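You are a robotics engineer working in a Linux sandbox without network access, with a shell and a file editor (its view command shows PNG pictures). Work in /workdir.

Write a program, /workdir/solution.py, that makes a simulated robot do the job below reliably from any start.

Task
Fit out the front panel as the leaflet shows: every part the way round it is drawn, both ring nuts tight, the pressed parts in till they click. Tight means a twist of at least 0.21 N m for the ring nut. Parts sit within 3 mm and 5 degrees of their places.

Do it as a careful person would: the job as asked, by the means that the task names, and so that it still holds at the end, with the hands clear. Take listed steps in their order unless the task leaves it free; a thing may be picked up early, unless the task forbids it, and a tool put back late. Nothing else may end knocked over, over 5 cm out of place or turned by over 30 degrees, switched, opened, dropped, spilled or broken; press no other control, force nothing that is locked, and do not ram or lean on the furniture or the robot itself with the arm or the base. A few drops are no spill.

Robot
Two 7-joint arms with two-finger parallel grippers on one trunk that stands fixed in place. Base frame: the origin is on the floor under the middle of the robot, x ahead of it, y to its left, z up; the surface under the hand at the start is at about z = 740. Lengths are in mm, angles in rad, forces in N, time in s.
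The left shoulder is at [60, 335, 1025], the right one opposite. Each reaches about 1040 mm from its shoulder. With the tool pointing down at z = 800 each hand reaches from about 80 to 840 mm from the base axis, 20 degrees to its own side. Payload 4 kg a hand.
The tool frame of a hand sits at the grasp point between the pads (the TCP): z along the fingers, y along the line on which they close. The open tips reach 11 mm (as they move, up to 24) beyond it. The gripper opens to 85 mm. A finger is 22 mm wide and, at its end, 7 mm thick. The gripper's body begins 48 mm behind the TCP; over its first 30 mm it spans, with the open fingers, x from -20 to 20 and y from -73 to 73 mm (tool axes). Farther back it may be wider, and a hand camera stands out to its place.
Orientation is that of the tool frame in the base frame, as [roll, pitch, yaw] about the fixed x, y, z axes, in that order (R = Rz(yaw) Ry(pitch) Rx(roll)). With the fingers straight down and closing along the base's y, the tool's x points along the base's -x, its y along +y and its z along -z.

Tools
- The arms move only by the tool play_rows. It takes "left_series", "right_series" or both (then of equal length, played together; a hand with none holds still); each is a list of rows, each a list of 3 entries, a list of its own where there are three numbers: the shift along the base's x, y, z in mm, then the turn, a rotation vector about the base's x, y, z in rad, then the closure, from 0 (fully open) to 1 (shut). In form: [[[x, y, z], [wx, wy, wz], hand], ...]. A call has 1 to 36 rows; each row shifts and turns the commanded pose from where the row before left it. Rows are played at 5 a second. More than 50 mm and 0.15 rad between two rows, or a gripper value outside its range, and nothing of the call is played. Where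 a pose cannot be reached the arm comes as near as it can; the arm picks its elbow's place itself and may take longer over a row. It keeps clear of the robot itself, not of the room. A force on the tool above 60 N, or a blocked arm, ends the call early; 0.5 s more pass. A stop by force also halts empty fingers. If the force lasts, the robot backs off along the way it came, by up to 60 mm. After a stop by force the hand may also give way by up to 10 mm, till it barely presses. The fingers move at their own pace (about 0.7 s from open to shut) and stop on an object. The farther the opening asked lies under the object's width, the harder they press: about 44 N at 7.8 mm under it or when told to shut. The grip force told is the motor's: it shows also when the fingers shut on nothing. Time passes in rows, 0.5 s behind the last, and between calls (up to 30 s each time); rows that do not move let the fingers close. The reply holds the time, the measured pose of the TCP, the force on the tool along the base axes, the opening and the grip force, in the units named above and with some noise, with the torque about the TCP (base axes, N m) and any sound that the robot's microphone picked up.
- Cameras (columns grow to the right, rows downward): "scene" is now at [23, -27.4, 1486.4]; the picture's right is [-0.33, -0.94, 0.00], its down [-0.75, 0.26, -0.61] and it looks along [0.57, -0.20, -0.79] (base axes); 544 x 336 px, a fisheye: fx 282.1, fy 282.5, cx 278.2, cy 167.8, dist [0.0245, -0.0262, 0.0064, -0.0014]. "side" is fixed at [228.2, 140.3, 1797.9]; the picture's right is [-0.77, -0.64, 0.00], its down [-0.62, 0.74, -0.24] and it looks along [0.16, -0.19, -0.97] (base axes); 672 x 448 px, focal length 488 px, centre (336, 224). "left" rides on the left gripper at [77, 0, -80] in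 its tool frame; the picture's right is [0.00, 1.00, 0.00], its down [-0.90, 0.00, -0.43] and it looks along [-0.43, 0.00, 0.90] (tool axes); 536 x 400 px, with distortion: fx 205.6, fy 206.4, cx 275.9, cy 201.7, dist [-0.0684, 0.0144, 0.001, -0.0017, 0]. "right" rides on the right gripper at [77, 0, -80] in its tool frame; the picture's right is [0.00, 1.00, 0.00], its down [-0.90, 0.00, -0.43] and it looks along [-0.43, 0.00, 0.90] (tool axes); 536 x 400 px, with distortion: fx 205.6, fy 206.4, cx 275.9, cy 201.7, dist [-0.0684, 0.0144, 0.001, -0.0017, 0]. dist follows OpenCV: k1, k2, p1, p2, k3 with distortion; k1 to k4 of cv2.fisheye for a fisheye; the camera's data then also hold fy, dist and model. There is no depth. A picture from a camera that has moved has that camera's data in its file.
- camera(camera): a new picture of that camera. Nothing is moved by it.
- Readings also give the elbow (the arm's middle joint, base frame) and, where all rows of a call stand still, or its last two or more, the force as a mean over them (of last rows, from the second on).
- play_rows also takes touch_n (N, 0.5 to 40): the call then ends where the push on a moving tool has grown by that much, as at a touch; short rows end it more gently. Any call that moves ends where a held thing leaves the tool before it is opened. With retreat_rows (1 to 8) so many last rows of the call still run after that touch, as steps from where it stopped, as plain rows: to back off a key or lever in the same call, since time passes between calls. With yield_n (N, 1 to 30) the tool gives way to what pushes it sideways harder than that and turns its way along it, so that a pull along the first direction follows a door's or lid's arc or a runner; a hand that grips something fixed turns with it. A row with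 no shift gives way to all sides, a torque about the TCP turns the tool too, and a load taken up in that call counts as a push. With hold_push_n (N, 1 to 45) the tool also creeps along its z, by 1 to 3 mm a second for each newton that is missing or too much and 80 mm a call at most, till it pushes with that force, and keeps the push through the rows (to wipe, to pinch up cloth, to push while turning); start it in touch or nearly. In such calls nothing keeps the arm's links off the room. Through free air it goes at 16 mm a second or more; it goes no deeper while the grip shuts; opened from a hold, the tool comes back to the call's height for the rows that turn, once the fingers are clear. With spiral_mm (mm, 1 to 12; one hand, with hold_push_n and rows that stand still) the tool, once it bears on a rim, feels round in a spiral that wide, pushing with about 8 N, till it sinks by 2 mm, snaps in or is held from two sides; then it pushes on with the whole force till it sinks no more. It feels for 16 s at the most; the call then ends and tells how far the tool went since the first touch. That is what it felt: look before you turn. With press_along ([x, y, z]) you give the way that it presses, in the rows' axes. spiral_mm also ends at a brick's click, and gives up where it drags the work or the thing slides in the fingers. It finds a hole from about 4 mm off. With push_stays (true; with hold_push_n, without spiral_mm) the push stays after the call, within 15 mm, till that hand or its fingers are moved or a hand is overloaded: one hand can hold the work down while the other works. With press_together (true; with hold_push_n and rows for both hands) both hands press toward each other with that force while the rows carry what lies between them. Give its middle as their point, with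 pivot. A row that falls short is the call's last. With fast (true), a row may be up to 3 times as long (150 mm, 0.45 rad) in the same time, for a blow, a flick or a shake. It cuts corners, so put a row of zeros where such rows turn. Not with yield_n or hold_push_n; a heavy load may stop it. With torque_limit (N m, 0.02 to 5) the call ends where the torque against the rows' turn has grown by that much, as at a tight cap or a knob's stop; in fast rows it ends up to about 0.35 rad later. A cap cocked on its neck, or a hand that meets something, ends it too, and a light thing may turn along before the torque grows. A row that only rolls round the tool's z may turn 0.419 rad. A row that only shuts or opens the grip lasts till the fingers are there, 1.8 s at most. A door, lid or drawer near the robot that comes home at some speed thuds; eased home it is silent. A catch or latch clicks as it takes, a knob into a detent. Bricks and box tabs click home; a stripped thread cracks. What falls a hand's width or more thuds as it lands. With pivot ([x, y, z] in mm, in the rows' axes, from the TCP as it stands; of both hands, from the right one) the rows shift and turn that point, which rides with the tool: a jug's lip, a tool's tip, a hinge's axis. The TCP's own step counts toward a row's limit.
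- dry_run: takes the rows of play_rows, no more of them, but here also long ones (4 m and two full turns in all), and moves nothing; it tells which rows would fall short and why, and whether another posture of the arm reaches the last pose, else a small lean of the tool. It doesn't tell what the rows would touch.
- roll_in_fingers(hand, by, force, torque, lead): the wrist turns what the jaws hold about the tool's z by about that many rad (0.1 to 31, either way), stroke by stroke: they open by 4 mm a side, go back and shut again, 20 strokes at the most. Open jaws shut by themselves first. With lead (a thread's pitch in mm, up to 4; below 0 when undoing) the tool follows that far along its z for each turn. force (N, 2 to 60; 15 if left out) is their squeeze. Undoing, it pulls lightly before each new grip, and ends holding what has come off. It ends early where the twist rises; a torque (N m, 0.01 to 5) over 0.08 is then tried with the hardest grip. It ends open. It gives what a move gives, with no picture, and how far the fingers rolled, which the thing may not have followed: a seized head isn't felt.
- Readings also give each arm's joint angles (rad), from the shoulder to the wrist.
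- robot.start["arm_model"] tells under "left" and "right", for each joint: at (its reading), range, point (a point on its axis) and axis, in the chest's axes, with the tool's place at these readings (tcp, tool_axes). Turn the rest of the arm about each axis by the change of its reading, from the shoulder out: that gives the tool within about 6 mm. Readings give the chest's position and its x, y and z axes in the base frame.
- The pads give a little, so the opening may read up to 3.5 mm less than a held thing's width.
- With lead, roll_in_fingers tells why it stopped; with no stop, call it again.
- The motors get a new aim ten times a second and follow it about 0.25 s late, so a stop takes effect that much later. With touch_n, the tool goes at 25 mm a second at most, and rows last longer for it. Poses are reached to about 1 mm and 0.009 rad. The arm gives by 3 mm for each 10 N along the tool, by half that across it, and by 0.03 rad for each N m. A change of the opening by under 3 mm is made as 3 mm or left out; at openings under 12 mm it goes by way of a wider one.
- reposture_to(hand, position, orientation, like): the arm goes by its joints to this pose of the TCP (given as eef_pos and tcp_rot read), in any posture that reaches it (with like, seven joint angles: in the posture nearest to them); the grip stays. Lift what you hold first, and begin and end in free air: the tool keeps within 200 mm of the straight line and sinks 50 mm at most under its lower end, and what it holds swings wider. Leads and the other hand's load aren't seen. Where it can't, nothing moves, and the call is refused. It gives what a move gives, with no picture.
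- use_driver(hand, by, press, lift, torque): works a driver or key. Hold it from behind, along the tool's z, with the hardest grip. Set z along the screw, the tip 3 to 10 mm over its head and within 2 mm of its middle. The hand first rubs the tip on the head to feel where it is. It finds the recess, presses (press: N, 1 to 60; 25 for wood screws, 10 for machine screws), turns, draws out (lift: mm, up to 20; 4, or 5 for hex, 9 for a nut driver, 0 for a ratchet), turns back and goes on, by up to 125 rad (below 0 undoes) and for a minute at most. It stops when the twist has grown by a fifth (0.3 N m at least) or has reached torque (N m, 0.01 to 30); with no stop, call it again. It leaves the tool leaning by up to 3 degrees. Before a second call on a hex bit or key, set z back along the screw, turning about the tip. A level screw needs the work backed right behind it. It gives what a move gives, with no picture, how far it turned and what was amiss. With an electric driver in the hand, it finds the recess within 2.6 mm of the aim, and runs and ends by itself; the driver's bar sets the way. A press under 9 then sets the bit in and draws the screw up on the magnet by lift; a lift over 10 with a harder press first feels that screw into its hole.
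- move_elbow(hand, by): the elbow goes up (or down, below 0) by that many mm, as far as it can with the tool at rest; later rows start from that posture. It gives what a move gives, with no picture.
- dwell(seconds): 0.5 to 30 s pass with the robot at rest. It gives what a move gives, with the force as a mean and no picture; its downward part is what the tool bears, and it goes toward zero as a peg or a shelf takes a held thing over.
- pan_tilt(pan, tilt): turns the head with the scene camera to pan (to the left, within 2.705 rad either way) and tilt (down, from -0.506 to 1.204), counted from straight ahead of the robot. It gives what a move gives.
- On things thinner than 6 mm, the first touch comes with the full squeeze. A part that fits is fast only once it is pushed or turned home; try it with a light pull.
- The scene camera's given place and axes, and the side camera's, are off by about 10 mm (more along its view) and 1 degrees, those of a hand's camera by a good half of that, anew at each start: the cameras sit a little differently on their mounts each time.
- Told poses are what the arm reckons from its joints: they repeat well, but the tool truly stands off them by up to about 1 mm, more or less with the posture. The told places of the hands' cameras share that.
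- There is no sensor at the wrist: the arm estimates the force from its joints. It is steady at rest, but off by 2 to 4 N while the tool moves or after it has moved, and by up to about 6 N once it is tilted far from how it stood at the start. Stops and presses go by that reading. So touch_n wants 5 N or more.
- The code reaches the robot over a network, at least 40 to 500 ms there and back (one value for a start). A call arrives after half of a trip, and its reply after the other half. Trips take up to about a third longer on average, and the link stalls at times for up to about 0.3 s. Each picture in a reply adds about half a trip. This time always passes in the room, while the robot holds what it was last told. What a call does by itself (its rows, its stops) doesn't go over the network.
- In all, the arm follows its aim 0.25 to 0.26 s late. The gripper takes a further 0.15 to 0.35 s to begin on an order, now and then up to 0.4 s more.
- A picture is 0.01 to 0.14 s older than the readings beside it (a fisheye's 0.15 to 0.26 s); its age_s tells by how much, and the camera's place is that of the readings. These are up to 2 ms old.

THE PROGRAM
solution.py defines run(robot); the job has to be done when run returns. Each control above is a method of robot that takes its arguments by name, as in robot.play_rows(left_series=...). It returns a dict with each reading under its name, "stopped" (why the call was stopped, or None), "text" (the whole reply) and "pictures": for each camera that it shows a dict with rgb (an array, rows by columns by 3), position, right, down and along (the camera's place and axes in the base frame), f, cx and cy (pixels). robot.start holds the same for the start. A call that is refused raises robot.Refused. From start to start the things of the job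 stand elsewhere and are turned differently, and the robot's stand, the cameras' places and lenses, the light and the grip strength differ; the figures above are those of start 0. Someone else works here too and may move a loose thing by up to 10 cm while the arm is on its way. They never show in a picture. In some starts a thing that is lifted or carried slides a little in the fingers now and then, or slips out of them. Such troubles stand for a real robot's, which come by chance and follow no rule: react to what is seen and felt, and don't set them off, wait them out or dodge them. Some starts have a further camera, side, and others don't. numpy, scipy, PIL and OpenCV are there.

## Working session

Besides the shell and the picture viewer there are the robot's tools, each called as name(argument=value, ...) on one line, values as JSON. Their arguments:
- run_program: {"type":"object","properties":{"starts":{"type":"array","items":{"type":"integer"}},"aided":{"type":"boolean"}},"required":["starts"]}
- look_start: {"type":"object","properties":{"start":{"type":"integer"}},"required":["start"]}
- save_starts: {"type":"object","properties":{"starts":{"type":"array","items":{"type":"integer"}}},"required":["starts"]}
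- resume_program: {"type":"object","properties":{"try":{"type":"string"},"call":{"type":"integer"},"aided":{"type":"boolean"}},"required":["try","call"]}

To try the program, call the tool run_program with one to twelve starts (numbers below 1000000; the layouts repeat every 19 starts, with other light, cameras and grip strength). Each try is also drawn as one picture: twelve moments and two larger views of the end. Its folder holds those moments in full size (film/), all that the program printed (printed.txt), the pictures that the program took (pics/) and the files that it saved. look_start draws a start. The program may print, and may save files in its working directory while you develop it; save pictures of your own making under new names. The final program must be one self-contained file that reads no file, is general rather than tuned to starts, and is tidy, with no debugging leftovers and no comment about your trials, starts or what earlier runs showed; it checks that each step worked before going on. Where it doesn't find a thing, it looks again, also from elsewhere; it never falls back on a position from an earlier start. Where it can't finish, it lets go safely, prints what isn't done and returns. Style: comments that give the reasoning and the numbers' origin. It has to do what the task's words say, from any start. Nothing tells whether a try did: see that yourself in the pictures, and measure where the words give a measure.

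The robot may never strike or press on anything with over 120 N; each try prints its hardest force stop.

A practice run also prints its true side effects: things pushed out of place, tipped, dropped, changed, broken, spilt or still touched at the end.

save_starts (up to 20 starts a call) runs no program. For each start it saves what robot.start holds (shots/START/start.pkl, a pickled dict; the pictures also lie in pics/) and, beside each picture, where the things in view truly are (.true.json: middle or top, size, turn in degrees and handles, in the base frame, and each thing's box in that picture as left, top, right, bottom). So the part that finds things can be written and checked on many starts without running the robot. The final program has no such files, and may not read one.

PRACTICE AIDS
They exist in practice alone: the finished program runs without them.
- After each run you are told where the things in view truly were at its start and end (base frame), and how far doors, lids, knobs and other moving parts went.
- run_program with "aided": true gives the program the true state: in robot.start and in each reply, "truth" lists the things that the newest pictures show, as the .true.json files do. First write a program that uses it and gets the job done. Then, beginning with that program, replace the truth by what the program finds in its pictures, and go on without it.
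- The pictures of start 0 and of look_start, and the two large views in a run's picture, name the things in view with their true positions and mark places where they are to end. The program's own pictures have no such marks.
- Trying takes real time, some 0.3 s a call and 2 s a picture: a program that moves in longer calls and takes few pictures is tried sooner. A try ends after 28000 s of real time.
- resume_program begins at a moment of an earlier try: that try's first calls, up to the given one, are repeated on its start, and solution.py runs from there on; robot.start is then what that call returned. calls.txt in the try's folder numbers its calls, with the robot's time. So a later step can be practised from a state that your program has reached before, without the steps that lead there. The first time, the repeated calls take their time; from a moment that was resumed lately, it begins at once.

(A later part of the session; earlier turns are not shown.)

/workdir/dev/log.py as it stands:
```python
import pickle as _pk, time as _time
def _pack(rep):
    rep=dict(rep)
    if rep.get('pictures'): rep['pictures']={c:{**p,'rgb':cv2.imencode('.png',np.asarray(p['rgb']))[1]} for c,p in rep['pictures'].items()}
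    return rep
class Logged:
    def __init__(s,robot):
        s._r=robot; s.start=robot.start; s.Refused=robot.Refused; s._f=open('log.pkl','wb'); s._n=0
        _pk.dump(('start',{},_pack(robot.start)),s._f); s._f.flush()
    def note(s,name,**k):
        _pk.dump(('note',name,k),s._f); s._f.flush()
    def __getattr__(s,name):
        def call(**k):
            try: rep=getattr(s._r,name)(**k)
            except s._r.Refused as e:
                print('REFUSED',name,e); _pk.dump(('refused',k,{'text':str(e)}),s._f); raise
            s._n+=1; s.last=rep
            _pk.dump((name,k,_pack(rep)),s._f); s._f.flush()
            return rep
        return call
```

```bash
cd /workdir; wc -l src/*.py; cat mkx.sh; cat src/a_geometry.py src/c_models.py
```

```text
   80 src/a_geometry.py
  159 src/b_shapes.py
  180 src/c_models.py
  187 src/d_views.py
   67 src/e1_relief.py
  299 src/e2_finding.py
  179 src/f_arm.py
  208 src/g_plans.py
  462 src/h_job.py
 1821 total
cat src/*.py dev/log.py dev/$1.py > solution.py; python -m py_compile solution.py && echo built
import copy
import functools
import itertools
from collections import Counter

import cv2
import numpy as np
from scipy.ndimage import gaussian_filter1d, map_coordinates
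from scipy.optimize import least_squares
from scipy.spatial.transform import Rotation

# --------------------------------------------------------------------------
# Frames. Poses are 4 x 4 matrices in mm. Planning is done in the bench frame:
# origin on the board under the plate's middle, x toward the leaflet, z up.
# --------------------------------------------------------------------------
X, Y, Z = np.eye(3)
DEG = np.pi / 180


def turn(vector):
    return cv2.Rodrigues(np.array(vector, float))[0]


def turn_of(matrix):
    return Rotation.from_matrix(matrix[:3, :3]).as_rotvec()


def pose(place=(0, 0, 0), axes=np.eye(3)):
    result = np.eye(4)
    result[:3, :3], result[:3, 3] = axes, place
    return result


def spun(vector):
    return pose(axes=turn(vector))


def inverse(frame):
    return pose(-frame[:3, 3] @ frame[:3, :3], frame[:3, :3].T)


def apply(frame, points):
    return np.asarray(points, float) @ frame[:3, :3].T + frame[:3, 3]


def nudged(frame, step, about):
    """The frame shifted by step[:3] and turned by step[3:] about a point."""
    return pose(about + step[:3]) @ spun(step[3:]) @ pose(-about) @ frame


def raised(frame, height):
    return pose(Z * height) @ frame


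def length(vector):
    return float(np.linalg.norm(vector))


def unit(vector):
    return vector / np.linalg.norm(vector, axis=-1, keepdims=True)


def angle_between(a, b):
    return float(np.arccos(np.clip(unit(a) @ unit(b), -1, 1)))


def wrapped(angle):
    return (angle + np.pi) % (2 * np.pi) - np.pi


def heading(vector):
    return float(np.arctan2(vector[1], vector[0]))


def corners(low, high):
    return np.array(list(itertools.product(*zip(low, high))), float)


def blurred(image, sigma):
    return cv2.GaussianBlur(image, (0, 0), sigma, borderType=cv2.BORDER_REPLICATE)


# --------------------------------------------------------------------------
# The bench and the parts. Sizes are measured from hand-camera pictures. A
# part's frame lies in its foot, and has the bench's axes once it is fitted.
# --------------------------------------------------------------------------
TABLE, PLATE, SOCKET_TOP = -15.0, 28.0, 48.0  # heights over the board
WALL = -620.0  # y of the wall that the table stands against
LEAFLET_FOOT, LEAFLET_HALF, LEAFLET_LEAN = 166, 212, 55 * DEG
# Cut-outs of the plate as (x, y, half length, half width).
LOUVRE_WINDOW, METER_WINDOW, SWITCH_WINDOW = (
    (-10, 0, 23.4, 53.4), (80, 22, 13.4, 22.9), (40, 0, 9.9, 6.8))


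def box(paint, half_x, half_y, low, high, at=(0, 0), **options):
    return Block(paint, (at[0] - half_x, at[1] - half_y, low),
                 (at[0] + half_x, at[1] + half_y, high), **options)


def walls(paint, half_x, half_y, wall, low, high):
    return ([Block(paint, (s * half_x, -half_y - wall, low),
                   (s * (half_x + wall), half_y + wall, high)) for s in (1, -1)]
            + [Block(paint, (-half_x, s * half_y, low),
                     (half_x, s * (half_y + wall), high)) for s in (1, -1)])


def fixed_things():
    table = Shape(Block("table", (-190, WALL, -45), (450, 600, TABLE)),
                  Block("board", (-185, -320, TABLE), (370, 320, 0)),
                  marks=[box("shade", 104, 64, -1, 1)])
    leaflet = Shape(Block("unknown", (0, -LEAFLET_HALF, -6), (325, LEAFLET_HALF, 0)))
    things = [(leaflet, pose(X * LEAFLET_FOOT, turn(-Y * LEAFLET_LEAN))), (table, pose())]
    # The plate in strips along x, each either whole or beside a cut-out.
    strips, start = [], -110
    for x, y, half_x, half_y in (LOUVRE_WINDOW, SWITCH_WINDOW, METER_WINDOW, (106, 0, 4, 12)):
        strips += [Block("plate", (start, -70, PLATE - 1.5), (x - half_x, 70, PLATE))]
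        strips += [Block("plate", (x - half_x, y + s * half_y, PLATE - 1.5),
                         (x + half_x, s * 70, PLATE)) for s in (1, -1)]
        start = x + half_x
    holes = [box("shade", 3.8, 3.8, PLATE - 1, PLATE + 1, (80, y)) for y in (-26, -52)]
    things.append((Shape(*strips, marks=holes), pose()))
    socket = Shape(Lathe("brass", (0, 0), (8, 0), (8, 19), (7.3, 20), (4.8, 20),
                         (4.8, 8), "shade", (0, 8)))
    shaft = Shape(Lathe("steel", (0, 0), (4.5, 0), (4.5, 7), (3, 7), (3, 20), (0, 20)))
    for s in (1, -1):
        things += [(socket, pose((-72, s * 40, PLATE))), (shaft, pose((40, s * 42, PLATE))),
                   (Shape(box("jig", 4, 6, 0, 30)), pose((s * 114.5, 0, 0))),
                   (Shape(box("jig", 6, 4, 0, 30)), pose((0, s * 74.5, 0)))]
        for t in (1, -1):
            things.append((Shape(Block("jig", (s * 94, t * 70.5, 0), (s * 119, t * 79, 30)),
                                 Block("jig", (s * 110.5, t * 54, 0), (s * 119, t * 79, 30)),
                                 Block("jig", (s * 94, t * 54, 0), (s * 111, t * 71, 25))),
                           pose()))
    # The holders left of the plate: place, half the pocket, height.
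    for x, y, half_x, half_y, high in ((-10, 165, 13.4, 22.9, 19), (-10, 250, 9.9, 6.8, 16),
                                       (-85, 140, 4.1, 4.1, 17), (-85, 190, 4.1, 4.1, 17),
                                       (-85, 240, 4.8, 4.8, 12), (-85, 290, 4.8, 4.8, 12)):
        holder = Shape(box("shade", half_x, half_y, 0, 0.1), *walls("jig", half_x, half_y, 5, 0, high),
                       marks=[box("shade", half_x + 0.1, half_y + 0.1, 0, high - 4)])
        things.append((holder, pose((x, y, 0))))
    return things


class Kind:
    """A sort of part.

    head: the heights between which it is widest, and so is gripped.
    entry: how high over its final place it meets its hole or pin.
    proud: how high it rests there until it is pressed or screwed home.
    keyed: whether its turn about its own axis matters.
    press: the opening and height at which fingertips press it home, if so.
    rests: the directions in the part that can point up when it lies loose.
    """

    def __init__(self, name, shape, head, entry, proud=1, keyed=False, press=None, rests=(Z, -Z, X)):
        self.name, self.shape, self.head = name, shape, head
        self.entry, self.proud, self.keyed, self.press = entry, proud, keyed, press
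        self.rests = [unit(np.array(up, float)) for up in rests]
        self.round = isinstance(shape.solids[0], Lathe)
        self.half = -shape.low[:2]

    def lying(self, axes, spot):
        """Its pose with these axes, touching a surface, its middle over a spot on that."""
        height = ((self.shape.middle - self.shape.points) @ axes[2]).max()
        return pose(spot + Z * height - axes @ self.shape.middle, axes)

    def resting(self, up, yaw, spot):
        ahead = unit(np.cross(up, X if abs(up[0]) < 0.7 else Y))
        return self.lying(turn(Z * yaw) @ np.array([ahead, np.cross(up, ahead), up]), spot)


def ring(paint, inner, outer, high, marks=()):
    return Shape(Lathe(paint, (inner, 0), (outer, 0), (outer, high), (inner, high), (inner, 0),
                       "shade", (0, 0)), marks=marks)


def scale_ring(paint):
    # Eleven ticks 27 degrees apart; the middle and end ones are longer.
    ticks = []
    for index in range(-5, 6):
        half, angle = (1.9 if index % 5 == 0 else 1.2), index * 27 * DEG
        ticks.append(box("ink", half, 0.45, 7.9, 8.1, turned=Z * angle,
                         at=(15.6 - half) * np.array([np.cos(angle), np.sin(angle)])))
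    return Kind(f"{paint} scale ring", ring(paint, 4.8, 16, 8, ticks), (0, 8), 20,
                keyed=True, press=(15, 8))


def lamp(paint):
    shape = Shape(Lathe("black", (0, 0), (2.6, 0), (3.7, 2.7), (3.7, 15), (6.5, 15), (6.5, 19),
                        paint, (6.4, 24.8), (5.1, 27.2), (3.5, 28), (0, 28)))
    return Kind(f"{paint} lamp", shape, (15, 26), 15, press=(0, 28))


BLACK_RING, RED_RING = (
    Kind(f"{paint} insulating ring", ring(paint, 8.5, 15, 9), (0, 9), 20, 0, rests=(Z, X))
    for paint in ("black", "red"))
NUT = Kind("ring nut", ring("brass", 8.5, 14, 10), (0, 10), 11, 4, rests=(Z, X))
CAP = Kind("dust cap", Shape(Lathe("grey", (0, 0), (3.3, 0), (4.5, 2.5), (4.5, 10), (8, 10),
                                   (8, 21), (0, 21))), (10, 21), 10, press=(0, 21))
LOUVRE = Kind("vent louvre",
              Shape(*walls("magenta", 21, 51, 7, 8, 20), box("slats", 23, 53, 0, 17),
                    marks=[box("white", 2.3, 14, 19.9, 20.1, (24.7, 0))]),
              (8, 20), 8, keyed=True, press=(42, 20), rests=(Z, -Z, X, -X))
SWITCH = Kind("rocker switch",
              Shape(box("black", 9.5, 6.4, 0, 14, chamfer=(1.2, 2.5)),
                    box("black", 10.5, 7.3, 14, 23),
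                    box("red", 8.2, 5, 20, 25.1, turned=-Y * 0.2),
                    marks=[box("white", 2.5, 0.8, 25, 28, (3.8, 0))]),
              (14, 23), 14, keyed=True, press=(11, 23),
              rests=(Z, (-0.17, 0, -1), (0, 1, 0.08), (0, -1, 0.08), (1, 0, 0.08), (-1, 0, 0.08)))
METER = Kind("current meter",
             Shape(box("black", 13, 22.5, 0, 17, chamfer=(1.2, 2.5)),
                   box("black", 14.4, 24, 17, 27),
                   marks=[box("white", 1.8, 20.2, 26.9, 27.1, (-11.4, 0)),
                          box("display", 9, 20.2, 26.9, 27.1, (1.8, 0)),
                          box("unknown", 3.8, 14.5, 26.9, 27.1, (1.7, 0))]),
             (17, 27), 17, keyed=True, press=(0, 27),
             rests=(Z, -Z, (1, 0, 0.1), (-1, 0, 0.1), (0, 1, 0.1), (0, -1, 0.1)))
GREEN_LAMP, YELLOW_LAMP = lamp("green"), lamp("yellow")
WHITE_SCALE, BLUE_SCALE = scale_ring("white"), scale_ring("blue")
KNOB = Kind("pointer knob",
            Shape(Lathe("ink", (0, 0), (3.2, 0), "black", (10.2, 0), (10.2, 17), (8.1, 17),
                        (8.1, 17.8), "yellow", (0, 17.8)),
                  box("white", 0.8, 0.9, 1, 16.5, (9.9, 0)),
                  marks=[box("ink", 3.6, 0.6, 17.7, 17.9, (4.9, 0))]),
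            (0, 17), 12, keyed=True, press=(0, 17))

# The leaflet's steps in their order, with the place of each part's foot.
STEPS = [(BLACK_RING, (-72, 40, 28)), (RED_RING, (-72, -40, 28)),
         (NUT, (-72, 40, 37)), (NUT, (-72, -40, 37)),
         (CAP, (-72, 40, 38)), (CAP, (-72, -40, 38)),
         (LOUVRE, (-10, 0, 20)), (SWITCH, (40, 0, 14)), (METER, (80, 22, 11)),
         (GREEN_LAMP, (80, -26, 13)), (YELLOW_LAMP, (80, -52, 13)),
         (WHITE_SCALE, (40, 42, 28)), (BLUE_SCALE, (40, -42, 28)),
         (KNOB, (40, 42, 36)), (KNOB, (40, -42, 36))]
KINDS = list(dict.fromkeys(kind for kind, _ in STEPS))


def floor_at(points):
    """Height of the table, the board or the plate at these places."""
    x, y = np.moveaxis(abs(np.asarray(points)[..., :2]), -1, 0)
    return np.where((x < 110) & (y < 70), PLATE, np.where(y < 320, 0.0, TABLE))


def tip_reach(opening):
    """How far the fingertips stand beyond the TCP: they swing on 55 mm links."""
    return np.sqrt(55 ** 2 - ((opening - 13) / 2) ** 2) - 30.6


def gripper_shape(opening):
    """The hand in its tool frame: pads, their backs, knuckles, links, body, camera."""
    tip, gap = tip_reach(opening), opening / 2
    finger = (((-11, gap, tip - 38), (11, gap + 7.5, tip)),
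              ((-9, gap + 7.5, tip - 40), (9, gap + 13, tip - 14)),
              ((-16, gap, tip - 60), (16, gap + 32, tip - 36)),
              ((-20, min(gap, 22), -80), (20, gap * 0.3 + 61, tip - 55)))
    blocks = [np.multiply(block, (1, side, 1)) for block in finger for side in (1, -1)]
    blocks += [((-39, -45, -330), (39, 45, -63)), ((-56, -25, -118), (-39, 25, -74)),
               ((39, -22, -112), (97, 22, -81)), ((39, -48, -175), (78, 48, -140))]
    return Shape(*(Block("unknown", *block) for block in blocks))
```

```bash
cd /workdir; cat src/f_arm.py src/g_plans.py
```

```text
# --------------------------------------------------------------------------
# An arm. Lengths and joint senses are from robot.start["arm_model"], less its
# small side offsets: good to 2 cm, which does for choosing postures.
# --------------------------------------------------------------------------
UPPER_ARM, FOREARM, HAND = 420.8, 314.3, 309.5
SHOULDER = np.array([60.0, 330.0, 0.0])
FLIP = np.diag([-1.0, -1.0, 1.0])
OPEN = 85.0
# Room left at each joint's ends for the straight moves that follow a posture.
JOINT_ROOM = np.array([0.25, 0.15, 0.25, 0.04, 0.25, 0.1, 0.25])


class Trouble(Exception):
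    """A step went otherwise than planned: the job looks again and carries on from there."""


class Lost(Trouble):
    """The part is not in the fingers."""


def pointing_down(yaw):
    """Tool axes with the fingers down and the camera on the side given by yaw."""
    return turn(Z * yaw) @ np.diag([1.0, -1.0, -1.0])


def three_joints(matrices):
    """Both sets of z-y-z angles of each matrix."""
    angles = np.stack([np.arctan2(matrices[:, 1, 2], matrices[:, 0, 2]),
                       np.arccos(np.clip(matrices[:, 2, 2], -1, 1)),
                       np.arctan2(matrices[:, 2, 1], -matrices[:, 2, 0])], 1)
    return angles, wrapped(angles * (1, -1, 1) + (np.pi, 0, np.pi))


class Arm:
    def __init__(self, robot, side):
        self.robot, self.side = robot, side
        self.sign = 1 if side == "left" else -1
        self.senses = np.array([-self.sign, 1, self.sign, 1, self.sign, 1, self.sign])
        self.ranges = np.array(robot.start["arm_model"][side]["range"]).T
        self.shoulder = robot.start["chest position"] + SHOULDER * (1, self.sign, 1)
        # Each arm reckons its place a little differently, so each has its own
        # idea of the bench; `mount` is how its camera truly sits.
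        self.bench = self.calibrated = self.mount = pose()
        self.clicks = 0
        self.read(robot.start)
        self.closure = 1 - min(self.opening / OPEN, 1)

    def read(self, reply):
        axes = Rotation.from_euler("xyz", reply[f"{self.side}_tcp_rot"]).as_matrix()
        self.told = pose(reply[f"{self.side}_eef_pos"], axes)
        self.joints = np.array(reply[f"{self.side}_joint angles"])
        self.opening = reply[f"{self.side}_grip_width"]
        self.force = np.array(reply[f"{self.side}_ft_force"])
        return self.listen(reply)

    def listen(self, reply):
        self.clicks += any(word in str(reply.get("heard")) for word in ("snap", "click"))
        return reply

    @property
    def tool(self):
        return inverse(self.bench) @ self.told

    def look(self):
        picture = self.listen(self.robot.camera(camera=self.side))["pictures"][self.side]
        return View(picture, inverse(self.bench) @ camera_pose(picture) @ self.mount,
                    [(gripper_shape(self.opening), self.tool)])

    def tools(self, joints):
        """The tool's pose for each row of joint angles."""
        angles = joints * self.senses
        upper = Rotation.from_euler("ZYZ", angles[:, :3])
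        fore = upper * Rotation.from_rotvec(angles[:, 3:4] * Y)
        hand = fore * Rotation.from_euler("ZYZ", angles[:, 4:])
        places = upper.apply(Z * UPPER_ARM) + fore.apply(Z * FOREARM) + hand.apply(Z * HAND)
        return [inverse(self.bench) @ pose(self.shoulder + place, axes @ FLIP)
                for place, axes in zip(places, hand.as_matrix())]

    def postures(self, tool, lift=0):
        """Joint angles that hold the tool there and let it rise by `lift`, and how
        awkward each is. The elbow is tried all along its upper arc."""
        tool = self.bench @ tool
        wrist = tool[:3, 3] - HAND * tool[:3, 2]
        reach = wrist - self.shoulder
        nearest, farthest = (np.hypot(length(reach[:2]), height) for height in
                             (np.clip(0, reach[2], reach[2] + lift), abs(reach[2] + lift / 2) + lift / 2))
        if nearest < 255 or farthest > 725:
            return np.zeros((0, 7)), np.zeros(0)
        swing, line, span = np.arange(-80, 81, 10) * DEG, unit(reach), length(reach)
        top = unit(Z - line * line[2])
        around = np.outer(np.cos(swing), top) + np.outer(np.sin(swing), np.cross(top, line))
        bend = np.arccos((UPPER_ARM ** 2 + span ** 2 - FOREARM ** 2) / (2 * UPPER_ARM * span))
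        upper = line * np.cos(bend) + around * np.sin(bend)
        elbow = self.shoulder + upper * UPPER_ARM
        fore = unit(wrist - elbow)
        hinge = unit(np.cross(upper, fore))
        first, second = (np.stack([np.cross(hinge, link), hinge, link], 2) for link in (upper, fore))
        fold = np.full((len(swing), 1), angle_between(upper[0], fore[0]))
        joints = np.vstack([np.hstack([a, fold, b]) for a in three_joints(first) for b in
                            three_joints(second.transpose(0, 2, 1) @ tool[:3, :3] @ FLIP)])
        joints *= self.senses
        room = np.minimum(joints - self.ranges[0], self.ranges[1] - joints) - JOINT_ROOM
        # Elbow and forearm stay off the trunk and head, off the wall right of
        # the bench, and above the hand.
        trunk = np.min([np.linalg.norm((elbow + (wrist - elbow) * part)[:, :2], axis=1)
                        for part in (0, 0.5, 1)], 0)
        wall = apply(inverse(self.bench), elbow)[:, 1] - WALL
        free = np.tile((trunk > 230) & (wall > 110) & (elbow[:, 2] > tool[2, 3] + 180), 4)
        cost = (np.tile(0.6 * (swing - 0.2 * self.sign) ** 2, 4) + 0.3 * (joints[:, 1] < 0)
                + 4 * (np.maximum(0.3 - room, 0) ** 2).sum(1) + max(farthest - 680, 0) / 50)
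        good = free & (room > 0).all(1) & (abs(joints[:, 0]) < 2.2)
        return joints[good], cost[good]

    def strain(self, tool, lift=70):
        return self.postures(tool, lift)[1].min(initial=np.inf)

    def play(self, rows, **options):
        """Plays rows of (shift, turn) in bench axes. Tells whether a touch ended them."""
        axes = self.bench[:3, :3]
        series = [[(axes @ shift).tolist(), (axes @ twist).tolist(), float(self.closure)]
                  for shift, twist in rows]
        reply = self.read(self.robot.play_rows(**{f"{self.side}_series": series}, **options))
        stopped = reply["stopped"] or ""
        if "left the tool" in stopped:
            raise Lost("the part left the fingers")
        if "passed its limit" in stopped or "blocked" in stopped:
            raise Trouble(stopped)
        return bool(stopped)

    def pause(self, rows=1, **options):
        return self.play([(0 * Z, 0 * Z)] * rows, **options)

    def slide(self, shift, twist=0 * Z, step=20, **options):
        """A straight move in rows of `step` mm and at most 0.1 rad."""
        count = int(np.clip(np.ceil(max(length(shift) / step, length(twist) / 0.1)), 1, 36))
        return self.play([(shift / count, twist / count)] * count, **options)

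    def line(self, target, share=1.0, **options):
        return self.slide(share * (target - self.tool)[:3, 3],
                          share * turn_of(target @ inverse(self.tool)), **options)

    def off(self, target):
        """How far the tool is from a pose, in mm; a turn counts as at 40 mm from the TCP."""
        return max(length((target - self.tool)[:3, 3]),
                   40 * length(turn_of(target @ inverse(self.tool))))

    def settle(self, target):
        """Friction leaves the arm up to a millimetre short: this works that off."""
        for share in (1, 0.8, 0.7, 0.6):
            if self.off(target) < 0.45:
                return
            self.line(target, share)
        if self.off(target) > 2:
            raise Trouble("the arm does not reach its pose")

    def feel(self, target, step=1.5):
        """Moves toward a pose till a touch, and tells of one. The estimate is off by up
        to 4 N in motion; at 1.5 mm a row, the late stop adds some 6 N to these 7."""
        return self.line(target, step=step, touch_n=7)

    def grip(self, opening):
        self.closure = 1 - np.clip(opening / OPEN, 0, 1)
        self.pause()

    def swing(self, target, joints):
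        """Goes by the joints to a pose, in the posture given."""
        goal = self.bench @ target
        try:
            reply = self.read(self.robot.reposture_to(
                hand=self.side, position=goal[:3, 3].tolist(), like=joints.tolist(),
                orientation=Rotation.from_matrix(goal[:3, :3]).as_euler("xyz").tolist()))
        except self.robot.Refused as refusal:
            raise Trouble(f"a move was refused: {refusal}")
        if "left the tool" in (reply["stopped"] or ""):
            raise Lost("the part left the fingers")
        if reply["stopped"] or self.off(target) > 10:
            raise Trouble(f"a move fell short: {reply['stopped']}")


# --------------------------------------------------------------------------
# Planning one move of a part: which hand, which grip, and where to let go.
# A part that lies on its side is gripped aslant, so that a quarter turn about
# the closing line stands it up; one on its head takes two such turns.
# --------------------------------------------------------------------------
LEANS = np.array([0, 15, -15, 30, -30, 37, -37, 45, -45, 55, -55]) * DEG
STEEPEST = 58 * DEG  # beyond this the gripper's body meets the floor
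TIP_ROOM = 1.2  # under the fingertips: the arm is true to about 1 mm
RELEASE_GAP = 2.5
# Places of the fingertips about the part's head: sideways and downward.
OFFSETS = np.mgrid[-12:12.1:1.5, -8:14:0.6].reshape(2, -1).T


class Hold:
    """A line on which the fingers close, and what the pads should cover, in the part's axes.

    An exact hold takes the head squarely, so that the part's pose in the hand is
    known. A rough one takes it as it lies, to get it out of a tight spot.
    """

    def __init__(self, kind, line, exact):
        self.line, self.exact = line, exact
        if exact:
            self.width = 2 * (kind.half[0] if kind.round else abs(line[:2]) @ kind.half)
            self.contacts = np.array([Z * height + np.cross(line, Z) * side
                                      for height in np.linspace(*kind.head, 21)[1::2]
                                      for side in ((0,) if kind.round else (-5, 0, 5))])
            self.centre, self.cost = self.contacts.mean(0), 0
        else:
            points, along = kind.shape.points, kind.shape.points @ line
            ends = [points[abs(along - end) < 1] for end in (along.min(), along.max())]
            self.width, self.contacts = np.ptp(along), np.vstack(ends)
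            self.centre = (ends[0].mean(0) + ends[1].mean(0)) / 2
            # Taken askew, the part twists as the fingers shut.
            self.cost = 1.5 + 3 * abs(line[2]) * length(line[:2])


def holds(part, rough):
    kind, up = part.kind, part.frame[2, :3]
    around = [turn(Z * step * 15 * DEG) @ X for step in range(24)]
    lines = [turn(Z * heading(up)) @ line for line in around] if kind.round else around[::6]
    found = [Hold(kind, line, True) for line in lines if abs(line @ up) < 0.47]
    if rough:
        level = turn(Z * heading(part.frame[:, 2]))
        found += [Hold(kind, level @ line @ part.frame[:3, :3], False) for line in around]
    return [hold for hold in found if hold.width < OPEN - 12]


class Move:
    """`grasp` is the tool's pose in the part's frame. The part is let go `drop` over `goal`."""

    def __init__(self, part, purpose, arm, hold, opening, grasp, goal, drop, cost):
        self.part, self.purpose, self.arm, self.hold = part, purpose, arm, hold
        self.opening, self.grasp, self.goal, self.drop, self.cost = opening, grasp, goal, drop, cost


class Planner:
    def __init__(self, arms, relief, seat, failed):
        """The first arm is the one at hand. `relief` lacks the part itself.
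        `failed` lists (arm, tool pose) of grips that went wrong."""
        self.arms, self.relief, self.seat, self.failed = arms, relief, seat, failed
        self.strains, self.prospects = {}, {}

    def plan(self, part, look_ahead=True):
        """The move that gets the part farthest, or None."""
        if part.tilt > 125 * DEG:
            purposes = ["lay"]
        elif part.kind.keyed and part.tilt > 7 * DEG:
            purposes = ["stand"]
        else:
            purposes = ["fit"]
        for purpose in purposes + ["shift"] * look_ahead:
            move = self.cheapest(part, purpose, look_ahead and purpose in ("lay", "shift"))
            if move:
                return move
        return None

    def strain(self, arm, tool):
        key = arm, tuple(np.round(tool[:3] * (8, 8, 8, 0.1)).ravel())
        if key not in self.strains:
            self.strains[key] = arm.strain(tool)
        return self.strains[key]

    def free_spots(self, part):
        """Three spots of bare board with room all round, near the part."""
        room = cv2.distanceTransform(np.uint8(self.relief.heights == 0), cv2.DIST_L2, 5)
        spots = grid(-30 * X, (110, 280), 10).reshape(-1, 3)
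        room = room[tuple((spots[:, :2] - MAP_LOW).astype(int).T)] - part.kind.shape.radius
        scores = np.minimum(room, 40) - 0.04 * np.linalg.norm(spots - part.middle, axis=1)
        scores[room < 12] = -np.inf
        chosen = []
        while len(chosen) < 3 and scores.max() > -np.inf:
            chosen.append(spots[scores.argmax()])
            scores[np.linalg.norm(spots - chosen[-1], axis=1) < 90] = -np.inf
        return chosen

    def goals(self, part, purpose, hold, spots):
        """Poses to bring the part to, each with a cost."""
        kind = part.kind
        if purpose == "fit":
            return [(pose(self.seat, turn(Z * yaw * DEG)), 0)
                    for yaw in range(0, 1 if kind.keyed else 360, 15)]
        ups = {"stand": [Z], "lay": [np.cross(hold.line, Z), np.cross(Z, hold.line)],
               "shift": [part.frame[2, :3]]}[purpose]
        attitudes = [Part(kind, kind.resting(up, 0, 0 * Z)).settled()[:3, :3] for up in ups]
        goals = []
        for axes, (rank, spot), yaw in itertools.product(attitudes, enumerate(spots), range(0, 360, 30)):
            goal, cost = kind.lying(turn(Z * yaw * DEG) @ axes, spot), 0.25 * rank
            if abs(goal[2, 2]) < 0.5:
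                # Laid on its side, it has to be within easy reach from beyond its head.
                ahead = heading(-goal[:, 2])
                tool = pose(spot + Z * 20, turn(Z * ahead) @ turn(-Y * 55 * DEG) @ pointing_down(0))
                cost += min(3, *(self.strain(arm, tool) for arm in self.arms))
            goals.append((goal, cost))
        return goals

    def cheapest(self, part, purpose, look_ahead):
        """Tries the grips and goals in the order of what they cost at the least."""
        up, spots = part.frame[2, :3], [] if purpose == "fit" else self.free_spots(part)
        choices = []
        for hold in holds(part, rough=purpose == "shift"):
            goals = self.goals(part, purpose, hold, spots) if purpose == "lay" or not choices else goals
            down = unit(hold.line * (hold.line @ up) - up)
            for lean in LEANS[:5 if purpose == "shift" else None]:
                along = turn(hold.line * lean) @ down
                tips = pose(hold.centre, np.array([np.cross(hold.line, along), hold.line, along]).T)
                start = part.frame @ tips
                for rank, arm in enumerate(self.arms):
                    cost = (hold.cost + 2 * abs(hold.line @ up) + 0.8 * lean ** 2 + 0.4 * rank
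                            + self.strain(arm, start @ pose(-Z * 20))
                            + sum(2 * (side is arm and tool[:3, :3].ravel() @ start[:3, :3].ravel() > 2.85)
                                  for side, tool in self.failed))
                    for goal, extra in goals if cost < np.inf else []:
                        end = goal @ tips
                        slant = np.arccos(np.clip(-end[2, 2], -1, 1))
                        if slant < STEEPEST:
                            turned = 3 - end[:3, :3].ravel() @ start[:3, :3].ravel()
                            choices.append((cost + extra + 1.1 * slant ** 2 + 0.06 * turned,
                                            arm, hold, tips, down, goal))
        best, picks = None, {}
        for cost, arm, hold, tips, down, goal in sorted(choices, key=lambda choice: choice[0]):
            if best and cost >= best.cost:
                break
            if id(tips) not in picks:
                picks[id(tips)] = self.ways_to_pick(part, hold, tips, down)
            if not picks[id(tips)]:
                continue
            cost += self.strain(arm, goal @ tips @ pose(-Z * 20))
            for opening, grasp, shifts, costs in picks[id(tips)]:
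                if best and cost + costs.min() >= best.cost or cost == np.inf:
                    continue
                move = self.way_to_leave(Move(part, purpose, arm, hold, opening, grasp, goal, 0, cost),
                                         shifts, costs)
                if move and (not best or move.cost < best.cost) and (not look_ahead or self.leads_on(move)):
                    best = move
        return best

    def ways_to_pick(self, part, hold, tips, down):
        """For a wide and a narrow opening: the shifts of this grip with which the
        pads cover enough of the part and the fingers are clear, and their costs."""
        shifts = OFFSETS @ np.array([np.cross(hold.line, down), down])
        x, _, z = np.moveaxis(apply(inverse(tips), hold.contacts - shifts[:, None]), -1, 0)
        cover = np.clip((np.minimum(11 - abs(x), -z) - 0.5) / 2, 0, 1).mean(1)
        costs = 3 * np.maximum(0.65 - cover, 0) + 0.02 * abs(x.mean(1))
        enough = cover > (0.33 if hold.exact else 0.6)
        shifts, costs = shifts[enough], costs[enough]
        grasp, ways = tips @ pose(-Z * tip_reach(hold.width)), []
        for gap, extra in ((5, 0), (RELEASE_GAP, 0.7)):
            opening = round(hold.width + 2 * gap)
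            fingers = hand_points(round(hold.width), opening)[0]
            room = np.min([self.relief.room(part.frame @ pose(-down * back) @ grasp, fingers, 2,
                                            shifts @ part.frame[:3, :3].T)
                           for back in ((0,) if down @ part.frame[2, :3] < -0.99 else (0, 8, 16))], 0)
            clear = room > TIP_ROOM
            if clear.any():
                ways.append((opening, grasp, shifts[clear],
                             (costs + extra + 0.15 * np.maximum(2.4 - room, 0))[clear]))
        return ways

    def way_to_leave(self, move, shifts, costs):
        """Completes the move with the best of these shifts that also leaves room at its goal."""
        kind, width = move.part.kind, round(move.hold.width)
        leaving = hand_points(width, width + 2 * RELEASE_GAP)
        room = self.relief.room(move.goal @ move.grasp, leaving[0], 2, shifts @ move.goal[:3, :3].T)
        drops = np.maximum(TIP_ROOM - room, 0)
        # A plain part finds its way from 5.5 mm inside its hole. A keyed one is
        # taken all the way, and no loose part falls more than 4 mm.
        most = 4 if move.purpose != "fit" else 0.5 if kind.keyed else kind.entry - 5.5
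        costs = np.where(drops <= most, costs + 0.1 * drops + 0.1 * np.maximum(2.4 - room, 0) * (drops == 0), np.inf)
        index = costs.argmin()
        move.grasp, move.drop = pose(shifts[index]) @ move.grasp, drops[index]
        move.cost += costs[index]
        for frame, (fingers, body) in ((move.part.frame, hand_points(width, move.opening)),
                                       (raised(move.goal, move.drop), leaving)):
            tool = frame @ move.grasp
            if move.cost == np.inf or self.relief.room(tool, body, 7) < 4 or move.arm.strain(tool) == np.inf:
                return None
            move.cost += 0.3 * (self.relief.room(tool, fingers, 4) < 0.5)
        return move

    def leads_on(self, move):
        key = move.goal.round(1).tobytes()
        if key not in self.prospects:
            onward = Planner(self.arms, self.relief, self.seat, [])
            self.prospects[key] = bool(onward.plan(Part(move.part.kind, move.goal), look_ahead=False))
        return self.prospects[key]
```

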